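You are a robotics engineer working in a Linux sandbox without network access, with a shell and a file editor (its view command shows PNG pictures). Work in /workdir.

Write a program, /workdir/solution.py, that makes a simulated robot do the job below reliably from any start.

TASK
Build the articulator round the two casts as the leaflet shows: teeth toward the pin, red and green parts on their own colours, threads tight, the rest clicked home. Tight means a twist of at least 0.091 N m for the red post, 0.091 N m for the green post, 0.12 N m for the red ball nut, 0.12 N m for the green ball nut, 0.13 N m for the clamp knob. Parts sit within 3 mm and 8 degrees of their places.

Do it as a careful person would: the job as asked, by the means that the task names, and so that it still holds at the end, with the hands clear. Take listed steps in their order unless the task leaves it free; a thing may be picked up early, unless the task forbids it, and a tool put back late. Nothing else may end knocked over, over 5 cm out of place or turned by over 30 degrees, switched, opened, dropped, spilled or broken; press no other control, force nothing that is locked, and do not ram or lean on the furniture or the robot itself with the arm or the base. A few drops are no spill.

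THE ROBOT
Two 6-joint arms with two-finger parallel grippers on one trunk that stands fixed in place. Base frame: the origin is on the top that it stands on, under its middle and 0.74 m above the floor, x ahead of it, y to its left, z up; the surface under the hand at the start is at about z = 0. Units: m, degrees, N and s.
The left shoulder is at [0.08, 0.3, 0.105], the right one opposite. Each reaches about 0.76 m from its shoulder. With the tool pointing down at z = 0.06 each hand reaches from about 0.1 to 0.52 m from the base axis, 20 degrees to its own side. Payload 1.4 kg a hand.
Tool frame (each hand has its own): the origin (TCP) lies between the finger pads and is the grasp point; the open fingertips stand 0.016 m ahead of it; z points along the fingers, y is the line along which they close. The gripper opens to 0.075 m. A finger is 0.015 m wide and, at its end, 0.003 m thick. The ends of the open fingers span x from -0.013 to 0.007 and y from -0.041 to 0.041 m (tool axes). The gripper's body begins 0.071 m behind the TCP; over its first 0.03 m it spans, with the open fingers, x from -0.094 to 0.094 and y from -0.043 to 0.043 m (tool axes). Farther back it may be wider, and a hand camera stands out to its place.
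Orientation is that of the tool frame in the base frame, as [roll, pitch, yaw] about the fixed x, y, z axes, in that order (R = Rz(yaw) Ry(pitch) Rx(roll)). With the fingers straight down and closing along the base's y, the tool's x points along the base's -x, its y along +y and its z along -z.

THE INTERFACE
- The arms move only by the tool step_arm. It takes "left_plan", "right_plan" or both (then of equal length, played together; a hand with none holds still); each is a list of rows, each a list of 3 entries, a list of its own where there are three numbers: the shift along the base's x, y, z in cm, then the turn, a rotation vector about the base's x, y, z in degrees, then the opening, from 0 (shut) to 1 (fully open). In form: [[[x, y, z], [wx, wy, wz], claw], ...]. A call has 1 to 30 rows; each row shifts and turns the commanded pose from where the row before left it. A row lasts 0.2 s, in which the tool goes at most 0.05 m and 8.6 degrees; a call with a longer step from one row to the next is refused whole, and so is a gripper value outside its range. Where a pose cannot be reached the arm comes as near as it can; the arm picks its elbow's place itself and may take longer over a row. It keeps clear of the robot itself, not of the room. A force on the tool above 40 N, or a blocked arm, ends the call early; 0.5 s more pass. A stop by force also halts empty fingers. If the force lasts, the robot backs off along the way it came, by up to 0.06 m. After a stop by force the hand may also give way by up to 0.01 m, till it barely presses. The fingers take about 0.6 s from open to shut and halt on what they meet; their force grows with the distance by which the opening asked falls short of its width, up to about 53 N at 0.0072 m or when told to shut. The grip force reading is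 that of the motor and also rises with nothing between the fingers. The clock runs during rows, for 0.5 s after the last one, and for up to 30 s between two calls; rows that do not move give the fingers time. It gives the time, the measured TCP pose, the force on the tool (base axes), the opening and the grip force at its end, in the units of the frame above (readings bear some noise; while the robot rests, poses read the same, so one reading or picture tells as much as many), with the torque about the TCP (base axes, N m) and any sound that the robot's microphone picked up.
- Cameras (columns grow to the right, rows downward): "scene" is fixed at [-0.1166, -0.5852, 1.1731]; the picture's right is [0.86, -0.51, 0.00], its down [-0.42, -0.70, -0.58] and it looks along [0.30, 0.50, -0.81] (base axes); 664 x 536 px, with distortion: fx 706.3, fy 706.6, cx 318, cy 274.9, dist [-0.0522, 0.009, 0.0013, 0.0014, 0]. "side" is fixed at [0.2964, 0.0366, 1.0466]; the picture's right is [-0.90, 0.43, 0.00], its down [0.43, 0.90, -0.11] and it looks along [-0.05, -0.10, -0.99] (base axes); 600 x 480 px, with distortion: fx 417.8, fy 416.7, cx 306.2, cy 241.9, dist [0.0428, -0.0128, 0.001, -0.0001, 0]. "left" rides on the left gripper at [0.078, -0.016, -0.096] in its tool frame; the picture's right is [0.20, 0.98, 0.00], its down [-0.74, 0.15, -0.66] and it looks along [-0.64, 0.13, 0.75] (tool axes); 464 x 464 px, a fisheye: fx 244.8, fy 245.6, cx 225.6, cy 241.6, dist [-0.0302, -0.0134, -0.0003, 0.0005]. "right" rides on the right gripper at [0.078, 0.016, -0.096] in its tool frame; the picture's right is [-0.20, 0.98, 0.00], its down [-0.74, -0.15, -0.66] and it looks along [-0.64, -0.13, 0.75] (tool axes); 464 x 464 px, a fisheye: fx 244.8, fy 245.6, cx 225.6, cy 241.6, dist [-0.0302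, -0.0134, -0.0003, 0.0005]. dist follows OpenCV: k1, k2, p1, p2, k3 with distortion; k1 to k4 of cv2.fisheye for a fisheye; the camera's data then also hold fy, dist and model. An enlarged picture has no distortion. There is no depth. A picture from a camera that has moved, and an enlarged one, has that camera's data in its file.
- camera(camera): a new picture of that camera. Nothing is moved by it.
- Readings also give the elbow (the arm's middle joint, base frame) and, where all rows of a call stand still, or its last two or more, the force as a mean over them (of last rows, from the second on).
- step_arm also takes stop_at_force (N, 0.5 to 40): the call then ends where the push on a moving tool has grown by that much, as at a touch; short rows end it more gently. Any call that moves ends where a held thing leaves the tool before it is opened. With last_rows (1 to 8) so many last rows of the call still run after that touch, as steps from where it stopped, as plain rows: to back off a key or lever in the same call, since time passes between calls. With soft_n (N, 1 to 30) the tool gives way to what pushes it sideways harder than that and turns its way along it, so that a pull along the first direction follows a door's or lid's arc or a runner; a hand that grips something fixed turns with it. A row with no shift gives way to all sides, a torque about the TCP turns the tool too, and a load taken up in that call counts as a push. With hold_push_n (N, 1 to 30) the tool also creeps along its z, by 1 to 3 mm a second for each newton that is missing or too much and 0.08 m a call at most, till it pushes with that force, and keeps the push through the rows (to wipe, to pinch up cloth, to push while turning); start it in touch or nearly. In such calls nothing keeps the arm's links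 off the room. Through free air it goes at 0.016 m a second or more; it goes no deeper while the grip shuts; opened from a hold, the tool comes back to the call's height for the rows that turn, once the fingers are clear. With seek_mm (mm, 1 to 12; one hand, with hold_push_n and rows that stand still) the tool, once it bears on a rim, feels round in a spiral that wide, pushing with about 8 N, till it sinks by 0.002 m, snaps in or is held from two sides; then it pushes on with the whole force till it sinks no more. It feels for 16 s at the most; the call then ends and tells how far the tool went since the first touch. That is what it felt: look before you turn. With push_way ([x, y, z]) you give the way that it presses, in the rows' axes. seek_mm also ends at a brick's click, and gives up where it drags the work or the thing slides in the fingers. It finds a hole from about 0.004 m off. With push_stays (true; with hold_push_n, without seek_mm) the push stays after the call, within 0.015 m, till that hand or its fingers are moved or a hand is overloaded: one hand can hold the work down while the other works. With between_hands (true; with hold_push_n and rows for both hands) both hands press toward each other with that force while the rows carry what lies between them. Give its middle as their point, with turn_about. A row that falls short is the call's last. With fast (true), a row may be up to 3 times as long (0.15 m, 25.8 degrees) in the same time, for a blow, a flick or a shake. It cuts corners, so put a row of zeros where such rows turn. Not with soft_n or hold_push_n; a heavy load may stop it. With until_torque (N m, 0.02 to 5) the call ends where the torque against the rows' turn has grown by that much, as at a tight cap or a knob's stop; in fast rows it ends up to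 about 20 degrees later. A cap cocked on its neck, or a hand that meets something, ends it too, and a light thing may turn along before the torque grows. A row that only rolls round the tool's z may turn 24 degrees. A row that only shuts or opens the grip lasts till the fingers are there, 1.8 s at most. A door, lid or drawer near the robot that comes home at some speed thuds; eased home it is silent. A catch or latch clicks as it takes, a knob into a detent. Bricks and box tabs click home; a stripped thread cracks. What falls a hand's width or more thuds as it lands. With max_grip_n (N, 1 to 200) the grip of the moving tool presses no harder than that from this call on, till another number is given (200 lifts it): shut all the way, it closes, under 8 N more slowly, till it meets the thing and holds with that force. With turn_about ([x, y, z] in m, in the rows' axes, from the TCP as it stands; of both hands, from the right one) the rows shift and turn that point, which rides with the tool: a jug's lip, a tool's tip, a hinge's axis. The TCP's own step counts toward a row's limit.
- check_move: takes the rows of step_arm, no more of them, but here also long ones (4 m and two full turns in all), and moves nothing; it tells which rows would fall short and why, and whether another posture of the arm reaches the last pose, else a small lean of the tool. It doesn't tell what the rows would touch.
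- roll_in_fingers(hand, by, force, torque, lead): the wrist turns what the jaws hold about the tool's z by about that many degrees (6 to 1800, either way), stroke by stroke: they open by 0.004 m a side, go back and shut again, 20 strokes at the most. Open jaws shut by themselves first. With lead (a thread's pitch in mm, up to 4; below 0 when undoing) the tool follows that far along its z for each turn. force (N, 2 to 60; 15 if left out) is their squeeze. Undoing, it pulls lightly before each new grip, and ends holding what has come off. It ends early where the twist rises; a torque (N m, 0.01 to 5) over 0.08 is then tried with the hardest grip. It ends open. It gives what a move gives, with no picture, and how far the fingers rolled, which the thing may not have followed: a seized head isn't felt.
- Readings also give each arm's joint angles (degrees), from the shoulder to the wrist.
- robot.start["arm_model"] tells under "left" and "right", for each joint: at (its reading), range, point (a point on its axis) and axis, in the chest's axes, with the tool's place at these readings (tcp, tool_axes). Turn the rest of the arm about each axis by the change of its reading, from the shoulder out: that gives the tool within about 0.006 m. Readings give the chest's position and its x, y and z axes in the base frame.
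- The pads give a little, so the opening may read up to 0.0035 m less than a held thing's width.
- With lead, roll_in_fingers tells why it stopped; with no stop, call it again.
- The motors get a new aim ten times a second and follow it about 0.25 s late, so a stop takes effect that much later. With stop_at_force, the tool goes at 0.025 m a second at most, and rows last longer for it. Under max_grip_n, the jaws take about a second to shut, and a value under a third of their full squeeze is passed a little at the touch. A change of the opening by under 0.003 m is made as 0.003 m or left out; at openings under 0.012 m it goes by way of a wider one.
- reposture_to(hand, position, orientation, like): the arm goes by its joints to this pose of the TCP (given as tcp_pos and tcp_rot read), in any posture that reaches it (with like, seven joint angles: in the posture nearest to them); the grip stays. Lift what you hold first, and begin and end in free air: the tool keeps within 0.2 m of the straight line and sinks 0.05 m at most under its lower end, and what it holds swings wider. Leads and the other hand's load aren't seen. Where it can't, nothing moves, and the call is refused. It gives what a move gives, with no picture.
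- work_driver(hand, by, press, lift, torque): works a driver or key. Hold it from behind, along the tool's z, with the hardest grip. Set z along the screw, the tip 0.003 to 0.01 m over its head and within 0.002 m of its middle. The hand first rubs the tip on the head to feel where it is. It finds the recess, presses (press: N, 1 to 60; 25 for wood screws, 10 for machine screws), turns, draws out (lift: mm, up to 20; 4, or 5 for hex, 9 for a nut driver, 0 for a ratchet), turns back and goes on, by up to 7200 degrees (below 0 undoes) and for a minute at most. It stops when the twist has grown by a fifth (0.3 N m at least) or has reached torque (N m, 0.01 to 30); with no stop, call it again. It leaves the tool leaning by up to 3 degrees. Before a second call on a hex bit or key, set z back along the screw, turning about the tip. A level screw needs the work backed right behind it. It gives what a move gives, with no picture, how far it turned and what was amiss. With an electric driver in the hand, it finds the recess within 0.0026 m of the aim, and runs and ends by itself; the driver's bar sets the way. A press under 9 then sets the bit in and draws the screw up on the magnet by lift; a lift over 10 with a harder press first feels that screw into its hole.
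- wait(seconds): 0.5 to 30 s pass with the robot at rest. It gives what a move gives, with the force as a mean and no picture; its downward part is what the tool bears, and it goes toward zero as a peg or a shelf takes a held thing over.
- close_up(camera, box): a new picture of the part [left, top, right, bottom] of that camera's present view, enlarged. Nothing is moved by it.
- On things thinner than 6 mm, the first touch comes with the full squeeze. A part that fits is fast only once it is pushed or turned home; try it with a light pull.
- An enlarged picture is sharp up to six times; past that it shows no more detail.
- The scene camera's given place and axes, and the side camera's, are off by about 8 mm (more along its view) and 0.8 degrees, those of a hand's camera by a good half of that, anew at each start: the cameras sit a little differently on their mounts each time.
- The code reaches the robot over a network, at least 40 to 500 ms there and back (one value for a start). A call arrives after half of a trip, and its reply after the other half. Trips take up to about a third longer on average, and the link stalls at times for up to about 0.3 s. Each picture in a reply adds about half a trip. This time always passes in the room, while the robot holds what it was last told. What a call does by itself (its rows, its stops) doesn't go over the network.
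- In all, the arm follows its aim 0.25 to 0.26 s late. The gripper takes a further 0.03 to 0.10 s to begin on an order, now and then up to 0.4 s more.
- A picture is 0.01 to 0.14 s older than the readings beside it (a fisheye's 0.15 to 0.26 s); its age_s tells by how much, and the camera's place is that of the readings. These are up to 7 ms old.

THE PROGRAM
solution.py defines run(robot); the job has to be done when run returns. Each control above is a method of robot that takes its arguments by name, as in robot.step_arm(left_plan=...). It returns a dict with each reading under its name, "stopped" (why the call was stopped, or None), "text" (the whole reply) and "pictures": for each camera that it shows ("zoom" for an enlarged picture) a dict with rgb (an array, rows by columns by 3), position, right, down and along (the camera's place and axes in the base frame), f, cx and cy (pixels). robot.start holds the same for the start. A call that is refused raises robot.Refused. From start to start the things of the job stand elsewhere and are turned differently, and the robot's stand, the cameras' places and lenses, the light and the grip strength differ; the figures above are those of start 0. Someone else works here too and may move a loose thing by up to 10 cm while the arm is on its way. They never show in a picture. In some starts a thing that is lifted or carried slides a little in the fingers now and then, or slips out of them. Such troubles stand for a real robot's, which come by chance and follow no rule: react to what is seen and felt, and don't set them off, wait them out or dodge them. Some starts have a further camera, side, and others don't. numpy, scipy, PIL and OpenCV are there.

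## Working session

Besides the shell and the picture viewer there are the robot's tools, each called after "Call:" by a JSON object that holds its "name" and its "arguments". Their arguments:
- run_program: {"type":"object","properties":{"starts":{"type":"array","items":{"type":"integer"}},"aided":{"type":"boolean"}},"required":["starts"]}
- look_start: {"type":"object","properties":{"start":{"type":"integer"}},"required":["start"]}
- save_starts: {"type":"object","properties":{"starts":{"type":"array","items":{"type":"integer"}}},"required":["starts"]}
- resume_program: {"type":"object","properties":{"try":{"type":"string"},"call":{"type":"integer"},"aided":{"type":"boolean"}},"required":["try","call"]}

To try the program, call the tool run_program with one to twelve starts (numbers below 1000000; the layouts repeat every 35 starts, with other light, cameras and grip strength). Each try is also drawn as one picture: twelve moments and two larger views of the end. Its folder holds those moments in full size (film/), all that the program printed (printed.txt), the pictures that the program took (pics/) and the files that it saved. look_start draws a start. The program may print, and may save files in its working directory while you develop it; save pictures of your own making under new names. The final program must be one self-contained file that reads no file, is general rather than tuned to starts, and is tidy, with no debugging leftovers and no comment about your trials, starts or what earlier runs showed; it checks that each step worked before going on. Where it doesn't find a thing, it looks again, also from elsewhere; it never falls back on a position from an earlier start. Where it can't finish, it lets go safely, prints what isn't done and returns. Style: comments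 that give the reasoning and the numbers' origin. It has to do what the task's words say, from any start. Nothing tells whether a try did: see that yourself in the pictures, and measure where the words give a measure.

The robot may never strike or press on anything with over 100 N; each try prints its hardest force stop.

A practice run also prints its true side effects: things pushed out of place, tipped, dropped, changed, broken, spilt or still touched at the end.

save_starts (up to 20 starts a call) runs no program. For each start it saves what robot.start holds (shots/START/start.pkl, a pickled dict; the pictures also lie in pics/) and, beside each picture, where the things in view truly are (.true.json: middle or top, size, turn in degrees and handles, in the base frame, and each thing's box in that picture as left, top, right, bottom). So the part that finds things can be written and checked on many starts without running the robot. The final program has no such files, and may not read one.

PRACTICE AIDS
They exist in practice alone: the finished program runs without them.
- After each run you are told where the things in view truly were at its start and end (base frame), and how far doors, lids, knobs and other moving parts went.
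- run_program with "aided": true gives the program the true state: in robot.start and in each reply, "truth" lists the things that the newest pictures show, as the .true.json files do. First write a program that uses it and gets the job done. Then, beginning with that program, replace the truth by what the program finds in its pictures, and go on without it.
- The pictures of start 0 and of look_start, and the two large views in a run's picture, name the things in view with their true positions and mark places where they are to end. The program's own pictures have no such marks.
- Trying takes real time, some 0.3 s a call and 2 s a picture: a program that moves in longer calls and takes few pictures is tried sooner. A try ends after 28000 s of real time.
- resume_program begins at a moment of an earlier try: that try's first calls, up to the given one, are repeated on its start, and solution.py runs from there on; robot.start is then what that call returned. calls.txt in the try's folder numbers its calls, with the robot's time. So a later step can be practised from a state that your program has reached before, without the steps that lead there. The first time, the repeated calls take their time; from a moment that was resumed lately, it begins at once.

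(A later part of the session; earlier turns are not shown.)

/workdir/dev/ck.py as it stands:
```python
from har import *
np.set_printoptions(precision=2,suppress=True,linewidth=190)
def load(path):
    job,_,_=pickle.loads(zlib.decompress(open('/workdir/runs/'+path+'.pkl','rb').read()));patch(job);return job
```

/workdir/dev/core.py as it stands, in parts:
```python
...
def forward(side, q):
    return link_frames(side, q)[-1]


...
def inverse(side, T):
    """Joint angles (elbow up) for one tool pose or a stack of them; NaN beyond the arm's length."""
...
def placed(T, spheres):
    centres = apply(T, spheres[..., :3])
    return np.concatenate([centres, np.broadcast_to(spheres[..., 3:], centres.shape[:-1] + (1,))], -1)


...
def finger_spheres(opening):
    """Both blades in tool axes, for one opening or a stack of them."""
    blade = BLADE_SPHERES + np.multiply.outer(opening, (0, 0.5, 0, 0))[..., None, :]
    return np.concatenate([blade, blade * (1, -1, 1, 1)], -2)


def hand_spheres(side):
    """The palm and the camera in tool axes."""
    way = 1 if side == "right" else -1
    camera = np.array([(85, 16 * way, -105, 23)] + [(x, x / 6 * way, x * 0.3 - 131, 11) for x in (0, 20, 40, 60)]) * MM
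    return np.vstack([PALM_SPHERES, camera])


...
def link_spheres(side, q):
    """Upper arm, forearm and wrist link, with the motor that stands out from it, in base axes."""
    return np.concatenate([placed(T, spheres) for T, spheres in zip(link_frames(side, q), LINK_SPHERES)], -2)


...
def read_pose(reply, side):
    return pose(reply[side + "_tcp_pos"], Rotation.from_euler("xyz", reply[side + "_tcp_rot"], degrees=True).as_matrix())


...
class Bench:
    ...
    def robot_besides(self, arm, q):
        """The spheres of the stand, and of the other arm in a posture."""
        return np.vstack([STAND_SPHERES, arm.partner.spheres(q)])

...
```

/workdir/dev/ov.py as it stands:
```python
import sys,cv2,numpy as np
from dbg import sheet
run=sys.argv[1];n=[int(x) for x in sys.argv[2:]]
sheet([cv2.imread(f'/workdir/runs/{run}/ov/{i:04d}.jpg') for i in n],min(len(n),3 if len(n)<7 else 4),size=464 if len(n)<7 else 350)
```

```bash
cd /workdir; sort -k2 -n tmp/mem.log | tail -1; for s in 1 2 4 5 6 7 9 10 12 14; do echo "== $s"; grep -E "SURVEY|SETBACK|>>|END|give_way|push_home =|tighten =" runs/031_start$s/log.txt | cut -c1-330; done
```

```text
18:49 2023
== 1
 150.8 SURVEY off [0.7 -2.9 0.0] rack 0.66; lower frame 0.62; upper frame 0.77; cross bar 0.66; lower cast 0.40; upper cast 0.69; orange plate 0.46; black plate 0.73; guide pin 0.62; red post 0.81; green post 0.75; support pin 0.64; red ball nut 0.73; green ball nut 0.64; pin table 0.70; clamp knob 0.50 WRONG; joint cap 0.87; jo
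 410.4  tighten = turned 1466
 489.5    >> heard: snap
 493.2  push_home = click True
 501.1 END cpu 67 rss 1409
== 2
 159.3 SURVEY off [-1.9 2.8 0.4] rack 0.72; lower frame 0.63; upper frame 0.78; cross bar 0.38; lower cast 0.62; upper cast 0.61; orange plate 0.74; black plate 0.61; guide pin 0.69; red post 0.79; green post 0.73; support pin 0.59; red ball nut 0.70; green ball nut 0.65; pin table 0.67; clamp knob 0.66; joint cap 0.80; joint ca
 433.3  tighten = turned 1448
 479.7 SETBACK pin table, attempt 1: the pin table has not stayed where it was put
 541.1    >> heard: snap
 562.1 END cpu 70 rss 1441
== 4
 189.2 SURVEY off [11.9 1.1 0.1] rack 0.73; lower frame 0.62; upper frame 0.80; cross bar 0.72; lower cast 0.62; upper cast 0.64; orange plate 0.68; black plate 0.82; guide pin 0.61; red post 0.80; green post 0.69; support pin 0.67; red ball nut 0.77; green ball nut 0.51; pin table 0.68; clamp knob 0.67; joint cap 0.79; joint ca
 477.1  tighten = turned 1460
 536.8    >> heard: snap
 539.5    >> heard: pop
 540.9    >> heard: snap
 559.2 END cpu 46 rss 1413
== 5
 184.9 SURVEY off [1.0 3.2 0.9] rack 0.67; lower frame 0.58; upper frame 0.70; cross bar 0.70; lower cast 0.53; upper cast 0.55; orange plate 0.74; black plate 0.79; guide pin 0.67; red post 0.77; green post 0.70; support pin 0.59; red ball nut 0.68; green ball nut 0.65; pin table 0.62; clamp knob 0.76; joint cap 0.63; joint cap
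 524.0  tighten = turned 1464
 629.7    >> heard: snap
 634.2  push_home = click True
 642.8 END cpu 54 rss 1383
== 6
 176.7 SURVEY off [-2.7 -4.5 -0.8] rack 0.71; lower frame 0.61; upper frame 0.77; cross bar 0.78; lower cast 0.56; upper cast 0.64; orange plate 0.83; black plate 0.74; guide pin 0.63; red post 0.75; green post 0.68; support pin 0.65; red ball nut 0.65; green ball nut 0.63; pin table 0.64; clamp knob 0.68; joint cap 0.78; joint 
 474.6  tighten = turned 1463
 481.8 SETBACK pin table, attempt 1: the pin table is not where it was
 605.6    >> heard: snap
 609.9  push_home = click True
 617.4 END cpu 58 rss 1442
== 7
 186.3 SURVEY off [-8.2 0.5 0.7] rack 0.70; lower frame 0.59; upper frame 0.74; cross bar 0.58; lower cast 0.59; upper cast 0.65; orange plate 0.74; black plate 0.80; guide pin 0.69; red post 0.78; green post 0.69; support pin 0.65; red ball nut 0.61; green ball nut 0.68; pin table 0.60; clamp knob 0.78; joint cap 0.79; joint ca
 186.3 give_way [150.4 288.5 0.1]
 186.3 give_way [150.4 288.5 0.1]
 480.4  tighten = turned 1464
 582.1    >> heard: snap
 586.5  push_home = click True
 594.3 END cpu 55 rss 1453
== 9
 191.4 SURVEY off [1.0 -0.2 1.1] rack 0.66; lower frame 0.60; upper frame 0.79; cross bar 0.64; lower cast 0.61; upper cast 0.56; orange plate 0.76; black plate 0.65; guide pin 0.46; red post 0.79; green post 0.67; support pin 0.62; red ball nut 0.67; green ball nut 0.62; pin table 0.61; clamp knob 0.72; joint cap 0.82; joint ca
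 522.2  tighten = turned 1470
 618.6    >> heard: snap
 623.1  push_home = click True
 635.5 END cpu 57 rss 1435
== 10
 173.1 SURVEY off [-5.2 8.2 0.1] rack 0.57; lower frame 0.61; upper frame 0.70; cross bar 0.60; lower cast 0.61; upper cast 0.62; orange plate 0.69; black plate 0.75; guide pin 0.36; red post 0.79; green post 0.66; support pin 0.56; red ball nut 0.68; green ball nut 0.66; pin table 0.63; clamp knob 0.55; joint cap 0.75; joint ca
 173.1 give_way [342.7 -121.9 18.5]
 173.1 give_way [342.7 -121.9 18.5]
 173.1 give_way [342.7 -121.9 18.5]
 470.8  tighten = turned 1452
 547.9    >> heard: snap
 568.5 END cpu 51 rss 1436
== 12
 112.9   >> left hand out of reach, approached as far as the arm can: row 8 (row 8: joint 4 at its end (1 is at the shoulder); short by 0.006 m and 2.0 degrees)
== 14
 143.2 SURVEY off [4.9 -10.2 0.6] rack 0.66; lower frame 0.58; upper frame 0.76; cross bar 0.64; lower cast 0.49; upper cast 0.58; orange plate 0.69; black plate 0.74; guide pin 0.62; red post 0.78; green post 0.66; support pin 0.73; red ball nut 0.61; green ball nut 0.60; pin table 0.52; clamp knob 0.80; joint cap 0.83; joint c
 192.0      >> right hand out of reach, approached as far as the arm can: row 30 (row 30: the arm would meet the robot's body; short by 0.013 m and 2.0 degrees)
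 192.8 SETBACK red post, attempt 1: the arm was stopped
 434.1  tighten = turned 1466
 481.0    >> heard: snap
 501.6 END cpu 58 rss 1405
```

```bash
cd /workdir; cat dev/lg.sh; for s in 1 2 4 5 6 7 9 10 14; do grep SURVEY runs/031_start$s/log.txt | tr ';' '\n' | awk -v s=$s '{v=$NF; if ($NF=="WRONG" || v+0<0.5) printf "%s:%s;",s,$0}'; done; echo; W=170 dev/lg.sh 031_start2 433 500 all; W=170 dev/lg.sh 031_start4 530 560 all
```

```text
#!/bin/bash
# lg.sh RUN FROM TO [all]: the log between two times, without the plain lines
awk -v a=$2 -v b=$3 '$1+0>=a && $1+0<=b' /workdir/runs/$1/log.txt | if [ -z "$4" ]; then grep -v "see#.*[0-9] $\|creep\|CHECKP"; else cat; fi | sed 's/  */ /g' | cut -c1-${W:-170}
1: lower cast 0.40;1: orange plate 0.46;1: clamp knob 0.50 WRONG;2: cross bar 0.38;9: guide pin 0.46;10: guide pin 0.36;14: lower cast 0.49;
 433.3 see#46 le lower frame 0.65 su0.2 d[-0.6 0.2 -0.0] 0.1 
 433.3 see_articulator = left True yaw -88.6
 433.3 tighten = turned 1448
 433.3 TRUE red post rel [-51.0 56.0 56.0] yaw 33 tilt 0 z [16.0 95.0] frame [286.0 50.0] -90.0
 433.3 CHECKPOINT 07 call 322 cpu 58
 433.3 ===== pin table
 433.3 plan pin table right final=False tilt 26>22 take[0.7 7.4 2.4] q[36 47 63 52 19 45]>[ 58 17 117 41 -22 104] 3.7s
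 449.9 travel = right p[485.0 -17.5 55.4] F[0.1 -0.7 3.0] Mz0.11 w38.4
 449.9 see#47 ri pin table 0.54 su0.9 d[-3.2 0.8 -1.3] 6.8 
 449.9 pick pin table
 453.3 see#48 ri pin table 0.65 su0.3 d[0.7 -0.1 -1.1] 0.3 
 456.4 creep = [0.0 0.0 0.0 -0.9 0.3 0.2]
 456.4 see#49 ri pin table 0.68 su0.3 d[0.5 -0.9 0.5] 0.2 
 461.7 creep = [0.0 0.0 0.0 0.5 -0.4 0.2]
 461.7 see#50 ri pin table 0.62 su0.4 d[0.4 -1.0 0.1] 0.2 
 463.9 creep = [0.0 0.0 0.0 -0.3 -0.2 0.1]
 463.9 see#51 ri pin table 0.63 su0.1 d[0.1 -0.2 0.1] 0.1 
 463.9 close_in = J2 0.67 rest [0.1 0.4 0.0] tilt 0.7 p[483.3 -18.5 24.8] F[2.6 1.8 1.2] Mz0.00 w38.4
 465.9 creep = [0.0 0.7 0.0 0.0 0.0 0.0]
 468.8 see#52 ri pin table 0.71 su0.2 d[0.6 0.0 -0.4] 1.0 
 468.8 set_down pin table
 472.5 travel = right p[156.0 47.6 55.7] F[0.7 0.7 3.6] Mz0.10 w27.0
 472.5 see#53 ri pin table 0.66 su0.5 d[0.4 0.2 -1.1] 2.0 
 476.2 sink = p[153.6 47.2 24.2] F[-2.1 -2.8 2.9] Mz-0.02 w27.0
 479.7 see#54 ri pin table 0.28 su1.9 d[-9.7 8.4 -1.5] 11.2 REJ
 479.7 SETBACK pin table, attempt 1: the pin table has not stayed where it was put
 479.7 clear_hands 
 487.9 find pin table
 493.8 travel = left p[130.5 102.6 264.1] F[3.1 -1.8 4.6] Mz-0.02 w30.5
 493.8 see#55 le lower frame 0.67 su1.2 d[2.5 0.4 0.6] 0.4 
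 493.8 see#56 le upper cast 0.68 su0.3 d[0.1 0.0 0.0] 0.4 
 493.8 see#57 le orange plate 0.70 su0.2 d[-0.1 -0.0 0.0] 0.2 
 493.8 see#58 le red ball nut - su0.2 d[-0.4 0.0 -0.0] 0.0 REJ
 493.8 see#59 le joint cap 0.87 su0.1 d[-0.1 0.2 -0.0] 0.0 
 493.8 see#60 le joint cap 0.82 su0.1 d[-0.2 0.2 -0.0] 0.0 
 493.8 admit left pin table 0.67 at [142.6 59.3 5.0]
 493.8 see#61 le pin table 0.76 su0.1 d[-0.0 0.0 0.0] 0.1 
 493.8 plan pin table left final=True tilt 0>0 take[0.0 0.0 1.4] q[-70 11 118 51 0 -4]>[-56 19 104 58 0 -5] 1.1s
 498.5 travel = left p[140.9 57.2 51.1] F[0.3 -0.1 2.9] Mz-0.10 w38.5
 498.5 see#62 le pin table 0.79 su0.7 d[-2.1 -1.8 0.5] 0.2 
 498.5 pick pin table
 531.0 sink = p[224.2 -71.2 35.9] F[-2.3 -3.4 4.5] Mz0.02 w26.5
 531.0 see#62 le lower frame 0.59 su0.1 d[-0.2 -0.3 -0.0] 0.0 
 531.0 see#63 le pin table 0.23 su1.2 d[0.1 0.8 -2.5] 1.8 REJ
 531.0 see#64 ri lower frame 0.62 su0.4 d[-0.1 0.0 -0.5] 0.2 
 531.0 see#65 ri pin table 0.79 su0.2 d[-0.0 -0.1 0.4] 0.1 
 531.0 see_seat = [1 2] h 0.6 off [0.3 -0.0] sd [0.4 0.5 1.1] tilt 0.9
 536.8 >> heard: snap
 539.5 >> heard: pop
 540.9 >> heard: snap
 549.7 TRUE pin table rel [-1.0 -64.0 21.0] yaw 104 tilt 0 z [16.0 26.0] frame [271.0 -75.0] -91.0
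 549.7 clear_hands 
 559.2 END cpu 46 rss 1413
```

```bash
cd /workdir; cat src/20_kin.py; cat > dev/w4.py <<'E'
from ck import *
def sends(run):
    o=[]
    with open('/workdir/runs/%s/sends.pkl'%run,'rb') as f:
        try:
            while 1:o.append(pickle.load(f))
        except EOFError: return o
if __name__=='__main__':
  for run in sys.argv[1:]:
    for t,side,f1_,f2,ld,b,aims,a,r,F,M in sends(run):
        if not r: print(run,t,side,f1_,f2,'from',b/DEG,'to',a/DEG,len(aims));print(aims[::3]/DEG)
E
cd dev; python3 w4.py 031_start12 031_start14; W=170 ./lg.sh 031_start14 143 215
```

```text
# ======================================================================================
# Arm geometry, worked out from the joint axes in robot.start["arm_model"]. The left arm is the
# mirror image of the right one, so its joints 1, 5 and 6 are counted the other way round here.
# ======================================================================================

SIDES = ("left", "right")
ARM_BASE = {"left": np.array([0.06, 0.3, 0.105]), "right": np.array([0.06, -0.3, 0.105])}
SHOULDER_OUT, UPPER_ARM, FOREARM, WRIST = 0.02, 0.264, 0.25224, 0.074
FOREARM_KINK = 13.76 * DEG
TCP_FROM_WRIST = np.array([0.044, 0.0, 0.1663])        # the fingers stand beside the roll axis
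JOINT_LOW = np.array([-148, -88, 2, -88, -88, -118]) * DEG
JOINT_HIGH = np.array([148, 118, 175, 88, 88, 118]) * DEG
TOOL_DOWN = np.diag([-1.0, 1.0, -1.0])


def link_frames(side, q):
    """Poses of the upper arm, forearm, wrist link, wrist centre and tool, also for a stack of q."""
    q1, q2, q3, q4, q5, q6 = np.moveaxis(q, -1, 0)[..., None]
    turn = rot(Z * q1)
    place = ARM_BASE[side] + SHOULDER_OUT * turn[..., 0]
    frames = []
    for lean, length in ((q2, UPPER_ARM), (q2 + q3 - FOREARM_KINK, FOREARM), (q2 + q3 + q4, WRIST)):
        axes = turn @ rot(Y * lean)
        frames.append(pose(place, axes))
        place = place + axes[..., 2] * length
    axes = axes @ rot(X * q5)
    frames.append(pose(place, axes))
    axes = axes @ rot(Z * q6)
    return frames + [pose(place + axes @ TCP_FROM_WRIST, axes)]


def forward(side, q):
    return link_frames(side, q)[-1]


def jacobian(side, q):
    """Shift and turn of the TCP for a turn of each joint."""
    upper, fore, wrist, centre, tool = link_frames(side, q)
    points = np.array([ARM_BASE[side]] + [T[:3, 3] for T in (upper, fore, wrist, centre, centre)])
    axes = np.array([Z, upper[:3, 1], upper[:3, 1], upper[:3, 1], centre[:3, 0], centre[:3, 2]])
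    return np.vstack([np.cross(axes, tool[:3, 3] - points).T, axes.T])


def inverse(side, T):
    """Joint angles (elbow up) for one tool pose or a stack of them; NaN beyond the arm's length."""
    R = T[..., :3, :3]
    w = T[..., :3, 3] - R @ TCP_FROM_WRIST - ARM_BASE[side]
    q1 = np.arctan2(w[..., 1], w[..., 0])
    c, s = np.cos(q1)[..., None], np.sin(q1)[..., None]
    out, across = c * R[..., 0, :] + s * R[..., 1, :], c * R[..., 1, :] - s * R[..., 0, :]
    lean = np.arctan2(out[..., 2], R[..., 2, 2]) % (2 * math.pi)
    r = np.hypot(w[..., 0], w[..., 1]) - SHOULDER_OUT - WRIST * np.sin(lean)
    h = w[..., 2] - WRIST * np.cos(lean)
    with np.errstate(invalid="ignore"):
        bend = np.arccos((r * r + h * h - UPPER_ARM ** 2 - FOREARM ** 2) / (2 * UPPER_ARM * FOREARM))
    q2 = np.arctan2(r, h) - np.arctan2(FOREARM * np.sin(bend), UPPER_ARM + FOREARM * np.cos(bend))
    q3 = bend + FOREARM_KINK
    return np.stack([q1, q2, q3, lean - q2 - q3, -np.arcsin(np.clip(across[..., 2], -1, 1)),
                     np.arctan2(across[..., 0], across[..., 1])], -1)


def joint_room(q):
    """How far the tightest joint is from its end; negative for a pose out of reach."""
    return np.nan_to_num(np.minimum(q - JOINT_LOW, JOINT_HIGH - q).min(-1), nan=-1.0)


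def inverse_leaning(side, T):
    """As inverse(), but the tool leans outward where the wrist cannot bend so far, as happens high up."""
    for _ in range(5):
        q = inverse(side, T)
        excess = np.nan_to_num(np.maximum(q[..., 3:4] - 82 * DEG, 0), nan=10 * DEG)
        axis = np.cross(unit((T[..., :3, 3] - ARM_BASE[side]) * (1, 1, 0)), Z)
        T = pose(T[..., :3, 3], rot(axis * 0.7 * excess) @ T[..., :3, :3])
    return inverse(side, T)


def weight_torques(q):
    """What the arm's weight asks of joints 2 to 4 (N m). The masses (1.4, 1.0 and 1.45 kg) are guesses
    from the links' sizes; only their ratios matter."""
    upper, fore, hand = np.sin([q[1], q[1] + q[2] - FOREARM_KINK, q[1] + q[2] + q[3]])
    fourth = 1.45 * 0.09 * hand
    third = fourth + (0.13 + 1.45 * FOREARM) * fore
    return 9.81 * np.array([third + (1.4 * 0.13 + 2.45 * UPPER_ARM) * upper, third, fourth])

031_start12 113.9 left follow g from [-53.77 -19.14  88.9   86.9   -0.24   2.69] to [-91.07 -28.63  98.15  87.66  -1.82   0.67] 10
[[-55.81 -20.23  90.25  86.92  -1.29   1.46]
 [-70.19 -23.82  93.76  88.05  -1.73   1.09]
 [-90.48 -28.89  98.71  88.31  -2.36   0.56]
 [-94.06 -29.78  99.59  88.36  -2.47   0.47]]
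031_start14 192.8 right follow g from [-92.47   7.22  60.23  76.02  -2.77  -1.99] to [ 89.44 -20.25 105.7   27.06   9.35  56.7 ] 38
[[-90.58   6.32  61.21  74.66  -2.77  -1.27]
 [-78.24   3.89  63.77  72.27  -2.19   2.75]
 [-57.86  -0.13  68.    68.32  -2.09   9.38]
 [-37.24  -4.19  72.28  64.33  -1.99  16.09]
 [-16.36  -8.31  76.61  60.29  -1.89  22.89]
 [  4.83 -12.49  81.01  56.19  -1.79  29.78]
 [ 26.37 -16.73  85.48  52.03  -1.68  36.79]
 [ 48.31 -21.06  90.03  47.8   -1.57  43.93]
 [ 70.73 -25.48  94.69  43.48  -1.47  51.23]
 [ 90.25 -27.28 100.3   36.85   1.13  57.58]
 [ 90.25 -14.85 111.63  16.08  19.19  57.58]
 [ 90.25  -0.85 124.61  -7.39  39.6   57.58]
 [ 90.25   4.24 129.38 -15.93  47.03  57.58]]
 143.2 SURVEY off [4.9 -10.2 0.6] rack 0.66; lower frame 0.58; upper frame 0.76; cross bar 0.64; lower cast 0.49; upper cast 0.58; orange plate 0.69; black plate 0.74; gu
 143.2 ===== red post
 143.2 clear_hands 
 147.8 plan red post left final=True tilt 8>7 take[2.1 0.8 33.1] q[-48 39 69 69 -7 109]>[-33 23 92 71 -4 38] 1.2s
 157.5 travel = left p[412.6 -5.2 114.8] F[-8.9 10.1 -5.3] Mz0.06 w26.4
 157.5 pick red post
 172.9 close_in = J2 0.61 rest [-0.1 -0.6 -0.1] tilt 0.6 p[415.5 -3.1 63.6] F[1.2 0.7 -0.5] Mz-0.01 w26.4
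 177.8 mate red post
 181.8 travel = left p[343.7 158.5 93.2] F[7.7 -5.3 1.5] Mz-0.08 w14.4
 181.8 see_articulator = left True yaw -94.1
 192.0 >> right hand out of reach, approached as far as the arm can: row 30 (row 30: the arm would meet the robot's body; short by 0.013 m and 2.0 degrees)
 192.8 follow = p[74.3 72.9 296.4] F[1.3 0.7 -0.5] Mz-0.05 w75.2
 192.8 SETBACK red post, attempt 1: the arm was stopped
 192.8 clear_hands 
 205.5 mate red post
 206.9 travel = left p[341.6 160.2 96.0] F[1.3 0.9 2.1] Mz-0.07 w14.4
 206.9 see_articulator = left True yaw -94.5
```

```bash
cd /workdir; grep -h "out of reach" runs/0[23]*/log.txt | sed 's/.*(row [0-9]*: //; s/; short.*//' | sort | uniq -c; grep -l "robot's body" runs/0*/log.txt; cat > dev/w5.py <<'E'
from w4 import *
import glob
for f in sorted(glob.glob('/workdir/runs/0*/sends.pkl')):
    run=f.split('/')[-2]
    L=[l for l in open(f.replace('sends.pkl','log.txt')) if "robot's body" in l or 'other arm' in l]
    if not L: continue
    try: S=sends(run)
    except Exception as e: continue
    for t,side,f1_,f2,ld,b,aims,a,r,F,M in [s for s in S if len(s)==11]:
        if not r and any(abs(float(l.split()[0])-t)<3 for l in L):
            sp=np.vstack([placed(forward(side,a),np.vstack([hand_spheres(side),finger_spheres(.075)])),link_spheres(side,a)[4:]])
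            g=(cdist(sp[:,:3],STAND_SPHERES[:,:3])-STAND_SPHERES[:,3]-sp[:,3:]);i,j=np.unravel_index(g.argmin(),g.shape)
            v=np.hypot(sp[:,0],sp[:,1])-sp[:,3];k=v.argmin()
            print(run,t,side,(a/DEG).round(),'stand gap %.0f'%(g.min()/MM),(sp[i]/MM).round(),(STAND_SPHERES[j]/MM).round(),'axis gap %.0f'%(v[k]/MM),(sp[k]/MM).round(),[l[-110:-30] for l in L if abs(float(l.split()[0])-t)<3][0])
E
cd dev; python3 w5.py
```

```text
      2 joint 4 at its end (1 is at the shoulder)
      7 the arm would meet the other arm
      7 the arm would meet the robot's body
runs/028_start0/log.txt
runs/028_start20/log.txt
runs/030_start0/log.txt
runs/030_start13/log.txt
runs/031_start14/log.txt
028_start0 193.3 left [  3. -25. 141.  67.  10. -41.] stand gap 20 [143. 297. 115.  14.] [ 60. 300. 100.  50.] axis gap 212 [128. 197. 180.  23.] as far as the arm can: row 15 (row 15: the arm would meet the robot's body; shor
028_start0 206.8 left [  0. -24. 143.  67.  11. -42.] stand gap 12 [135. 291. 108.  14.] [ 60. 300. 100.  50.] axis gap 204 [121. 192. 175.  23.] as far as the arm can: row 16 (row 16: the arm would meet the robot's body; shor
028_start20 405.1 left [-100.  -22.  144.   59.    3.  -90.] stand gap 37 [-2. 97. 92. 14.] [-26.   0.  80.  50.] axis gap 46 [ 22.  85. 197.  42.] d as far as the arm can: row 5 (row 5: the arm would meet the robot's body; shor
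028_start8 626.5 left [-51.   6. 120.  53.   0.  11.] stand gap 85 [164. 187. 136.  23.] [ 60. 300. 100.  50.] axis gap 183 [174.  92.  92.  14.] ched as far as the arm can: row 1 (row 1: the arm would meet the other arm; shor
030_start0 979.4 left [-80.  -5. 132.  33. -43. -71.] stand gap 3 [55. 22. 65. 23.] [-16.   0.  50.  50.] axis gap 36 [55. 22. 65. 23.] d as far as the arm can: row 3 (row 3: the arm would meet the robot's body; shor
030_start0 996.6 left [-81.  -5. 132.  34. -42. -72.] stand gap -1 [51. 21. 66. 23.] [-16.   0.  50.  50.] axis gap 32 [51. 21. 66. 23.] d as far as the arm can: row 3 (row 3: the arm would meet the robot's body; shor
030_start0 2379.7 left [-79.  40.  67.  64.   3. -68.] stand gap 40 [  93. -204.  122.   14.] [  60. -300.  100.   50.] axis gap 72 [114.  20. 340.  43.] d as far as the arm can: row 5 (row 5: the arm would meet the robot's body; shor
030_start0 2387.2 left [-79.  44.  58.  80.   3. -68.] stand gap 59 [  90. -184.  126.   14.] [  60. -300.  100.   50.] axis gap 73 [116.  11. 338.  43.] ched as far as the arm can: row 3 (row 3: the arm would meet the other arm; shor
030_start13 829.1 left [-70. -42. 152.  43. -41. -50.] stand gap 51 [ 60. 177.  69.  23.] [ 60. 300.  60.  50.] axis gap 138 [121. 132. 232.  42.] (the readings are from after the stop) (hand on the robot's body); the commanded
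030_start20 399.4 right [ 95.  28.  78.  68.  -4. -62.] stand gap 27 [ 12.  65. 117.   8.] [-26.   0.  80.  50.] axis gap -2 [ 35.  18. 347.  42.] ched as far as the arm can: row 5 (row 5: the arm would meet the other arm; shor
030_start20 404.8 left [ 98. -26.  94.  81.   3.  -4.] stand gap 78 [ 68. 243. 263.  45.] [ 60. 300. 100.  50.] axis gap 153 [ 76. 182. 397.  45.] ched as far as the arm can: row 4 (row 4: the arm would meet the other arm; shor
030_start20 411.3 right [ 95.  28.  80.  64.  -4. -62.] stand gap 27 [ 17.  65. 119.  10.] [-26.   0.  80.  50.] axis gap -3 [ 35.  17. 343.  42.] ached as far as the arm can: row 1 (row 1: the arm would meet the other arm; sho
030_start20 420.0 right [ 95.  28.  80.  64.  -4. -62.] stand gap 27 [ 17.  65. 119.  10.] [-26.   0.  80.  50.] axis gap -3 [ 35.  18. 342.  42.] ched as far as the arm can: row 1 (row 1: the arm would meet the other arm; shor
030_start8 462.4 left [-80.  43.  56.  74.  -5. -53.] stand gap 56 [ 113. -199.  138.   14.] [  60. -300.  100.   50.] axis gap 70 [112.  14. 344.  43.] ched as far as the arm can: row 5 (row 5: the arm would meet the other arm; shor
031_start14 192.8 right [ 89. -20. 106.  27.   9.  57.] stand gap 9 [-42. -11. 320.  23.] [-96.   0. 290.  30.] axis gap 13 [ -3. -24. 344.  11.] as far as the arm can: row 30 (row 30: the arm would meet the robot's body; shor
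```

```bash
cd /workdir; tail -4 runs/031_start12/calls.txt | cut -c1-400; cd dev; cat > w6.py <<'E'
from w4 import *
for s in(12,14,1,2):
    st=pickle.load(open('/workdir/shots/%d/start.pkl'%s,'rb'))
    for side in SIDES:
        print(s,side,st[side+'_joint angles'],(inverse(side,read_pose(st,side))/DEG).round(1))
print([ (j['range']) for j in st['arm_model']['left']['joints']] if 'joints' in st['arm_model']['left'] else st['arm_model']['left'])
for t,side,f1_,f2,ld,b,aims,a,r,F,M in sends('031_start12')[-8:]: print(t,side,(aims[-1]/DEG).round(1),(a/DEG).round(1),r)
E
python3 w6.py; grep -h "joint 4 at" ../runs/0[23]*/log.txt
```

```text
94 109.4 s close_up
95 110.3 s camera
96 112.9 s step_arm
97 113.9 s reposture_to
12 left [0.5, 24.8, 0.0, 76.0, 80.2, 89.1, 1.1] [-0.5 24.8 76.  80.2  0.9 -1.1]
12 right [0.5, 25.8, 0.0, 73.8, 81.5, 89.3, 1.1] [ 0.4 25.9 73.7 81.5 -0.7  1. ]
14 left [0.5, 25.0, 0.0, 77.5, 77.9, 89.1, 1.0] [-0.6 25.1 77.4 78.   0.8 -1. ]
14 right [0.5, 26.0, 0.0, 73.7, 81.3, 89.1, 1.0] [ 0.5 26.  73.6 81.3 -0.9  1. ]
1 left [0.7, 25.1, 0.0, 76.9, 78.8, 89.3, 1.1] [-0.7 25.1 76.8 78.8  0.7 -1.1]
1 right [0.6, 25.9, 0.0, 73.7, 81.3, 89.3, 0.8] [ 0.6 25.9 73.6 81.4 -0.7  0.9]
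2 left [0.6, 25.1, 0.0, 76.5, 78.9, 89.2, 0.9] [-0.7 25.1 76.5 78.9  0.8 -0.9]
2 right [0.6, 25.8, 0.0, 73.8, 81.3, 89.2, 1.0] [ 0.6 25.7 73.8 81.3 -0.8  1. ]
{'at': [0.64, 25.15, 0.0, 76.53, 78.9, 89.16, 0.88], 'range': [[-148.0, 173.0], [-88.0, 118.0], [0.0, 0.0], [2.0, 175.0], [-88.0, 88.0], [2.0, 178.0], [-118.0, 118.0]], 'point': [[0.06, 0.3, -0.0409], [0.08, 0.2998, 0.0], [0.08, 0.2998, 0.0], [0.1922, 0.2985, 0.239], [0.4442, 0.2957, 0.2482], [0.483, 0.2953, 0.1738], [0.4431, 0.2952, 0.1389]], 'axis': [[0.0, 0.0, -1.0], [0.0112, 0.9999, 0.0], [0.0, 0.0, 0.0], [0.0112, 0.9999, 0.0], [0.0112, 0.9999, 0.0], [0.9999, -0.0112, -0.01], [0.0101, 0.0146, 0.9998]], 'slides': [False, False, False, False, False, False, False], 'tcp': [0.3978, 0.2931, 0.0084], 'tool_axes': [[-0.9999, -0.0043, 0.0102], [-0.0044, 0.9999, -0.0145], [-0.0101, -0.0146, -0.9998]]}
86.8 left [15.2 16.2 54.3 87.8 -0.3  1.5] [15.5 15.  55.7 87.4 -0.8  1.3] True
90.3 left [-5.2 16.5 53.7 86.7 -0.8  1.7] [-4.6 16.4 53.2 87.7 -0.   2.5] True
94.0 left [-7.9 -8.2 78.6 86.  -2.   0.8] [-7.2 -7.5 77.8 85.2 -1.   2. ] True
97.6 left [-16.5 -31.7 102.3  88.2  -2.4   0.3] [-16.  -31.7 102.   86.7  -1.7   1.2] True
101.7 left [-24.9  16.3  53.7  88.7  -1.7   1.3] [-24.5  14.6  56.3  88.2  -1.9   0.5] True
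105.0 left [-33.7   3.4  65.9  87.2  -1.3   1.9] [-33.    4.6  64.6  87.1  -1.3   1.6] True
109.0 left [-54.5 -20.   89.9  87.8  -1.2   1.5] [-53.8 -19.1  88.9  86.9  -0.2   2.7] True
113.9 left [-94.1 -29.8  99.6  88.4  -2.5   0.5] [-91.1 -28.6  98.1  87.7  -1.8   0.7] False
1020.5   >> left hand out of reach, approached as far as the arm can: row 2 (row 2: joint 4 at its end (1 is at the shoulder); short by 0.009 m and 1.0 degrees)
 112.9   >> left hand out of reach, approached as far as the arm can: row 8 (row 8: joint 4 at its end (1 is at the shoulder); short by 0.006 m and 2.0 degrees)
```

```bash
cd /workdir/dev; cat > w6.py <<'E'
from w4 import *
run,t0,t1=sys.argv[1],float(sys.argv[2]),float(sys.argv[3])
for t,side,f1_,f2,ld,b,aims,a,r,F,M in sends(run):
    if t0<=t<=t1: print(t,side,f1_,f2,len(aims),'lead',((aims[-1]-a)/DEG).round(1),'p',(forward(side,a)[:3,3]/MM).round(1),'F',F,r)
E
python3 w6.py 031_start4 528 550;  python3 w6.py 031_start14 474 492; python3 w6.py 031_start1 484 494; python3 ov.py 031_start2 51 52 53 54 61
```

```text
531.0 right sink g 8 lead [-0.   1.6 -0.1 -0.1 -0.2 -0.5] p [216.7 -83.3  39.8] F [-2.3 -3.4  4.5] True
533.8 right press mate 3 lead [ 0.   2.   0.1 -1.7 -0.1 -0.4] p [217.2 -81.8  38.8] F [-4.3 -4.8  8.2] True
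535.3 right press mate 3 lead [-0.1  3.2  0.8 -4.6 -0.2 -0.5] p [216.6 -81.3  38.2] F [-2.8 -3.4 15.3] True
536.8 right press mate 3 lead [-0.2  4.2  1.6 -7.4 -0.3 -0.5] p [216.3 -80.5  37.2] F [-0.6 -3.6 20. ] True
538.4 right ease_off mate 4 lead [ 0.2 -0.6 -0.9  1.2 -0.  -0.2] p [215.9 -82.3  39. ] F [ 1.  -1.6 -1.8] True
539.5 right relax ease_off 1 lead [ 0.1 -0.3 -0.7  0.9  0.  -0.4] p [215.9 -82.3  39.1] F [-0.4 -2.4 -0.2] True
540.9 right set_grip let_go 1 lead [ 0.1 -0.3 -0.7  0.9 -0.2 -0.3] p [216.4 -82.6  39.2] F [ 0.1 -2.3 -0.1] True
542.8 right follow g 5 lead [ 0.2 -1.9 -1.7  1.6 -0.   0.1] p [216.8 -83.6  69.9] F [ 0.4 -0.5 -5.7] True
549.7 left follow g 30 lead [ 0.4  1.2 -1.1  0.7 -0.8 -0.7] p [ 38.2 635.9 281.6] F [ 1.1 -6.8 -9.1] True
476.8 left sink g 8 lead [-0.   1.8  0.2 -0.4  0.   0. ] p [224.2 137.6  36.3] F [-0.9  1.8  5.6] True
478.6 left press mate 3 lead [ 0.   2.   0.4 -1.5  0.1 -0. ] p [224.4 137.5  36.1] F [-3.1  3.6  6.2] True
479.8 left press mate 3 lead [ 0.1  2.8  1.3 -3.2  0.1 -0. ] p [224.4 137.3  35.7] F [-2.   3.  12.7] True
481.0 left press mate 3 lead [ 0.1  3.7  2.  -4.7  0.1 -0. ] p [224.5 137.3  34.5] F [-1.2  0.7 20.3] True
482.4 left ease_off mate 4 lead [-0.  -0.1 -0.7  0.5  0.1  0. ] p [223.9 137.8  35.1] F [-0.1 -0.5 -1.3] True
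483.2 left relax ease_off 1 lead [ 0.1  0.1 -0.4  0.2  0.2 -0.1] p [223.9 137.6  35. ] F [ 2.4 -1.5 -0.4] True
484.2 left set_grip let_go 1 lead [ 0.1  0.  -0.3  0.1  0.2 -0. ] p [223.8 137.8  35.1] F [ 0.2 -0.6 -0.7] True
485.8 left follow g 5 lead [ 0.  -0.8 -1.4  1.   0.  -0.1] p [224.  137.6  64.8] F [ 0.1 -0.3 -4. ] True
485.9 left sink g 7 lead [ 0.1  2.1  0.4 -0.7  0.1  0.2] p [163.2  94.3  44.8] F [-2.5  3.8  7.2] True
487.1 left press <lambda> 3 lead [ 0.1  1.5  0.9 -1.7 -0.   0.1] p [163.4  94.3  44.8] F [-1.1  3.2  6.8] True
488.3 left press <lambda> 3 lead [ 0.2  2.5  1.7 -3.2 -0.1  0.3] p [163.3  94.2  44.5] F [-1.3  2.9 11. ] True
489.5 left press <lambda> 3 lead [ 0.2  3.2  2.5 -4.7 -0.1  0.2] p [163.5  93.9  43.5] F [-0.8  0.9 19.1] True
490.9 left ease_off push_home 4 lead [ 0.3 -0.4 -0.3  0.3 -0.   0.1] p [162.7  94.2  44.3] F [ 0.6  0.1 -2.1] True
491.6 left relax ease_off 1 lead [ 0.2 -0.2 -0.   0.1 -0.   0.2] p [162.7  94.   44.3] F [ 2.6 -1.3 -0.7] True
493.2 left follow g 5 lead [-0.1 -1.1 -1.3  0.7 -0.1 -0.1] p [162.7  94.9  74.1] F [ 0.2  1.  -4.4] True
```

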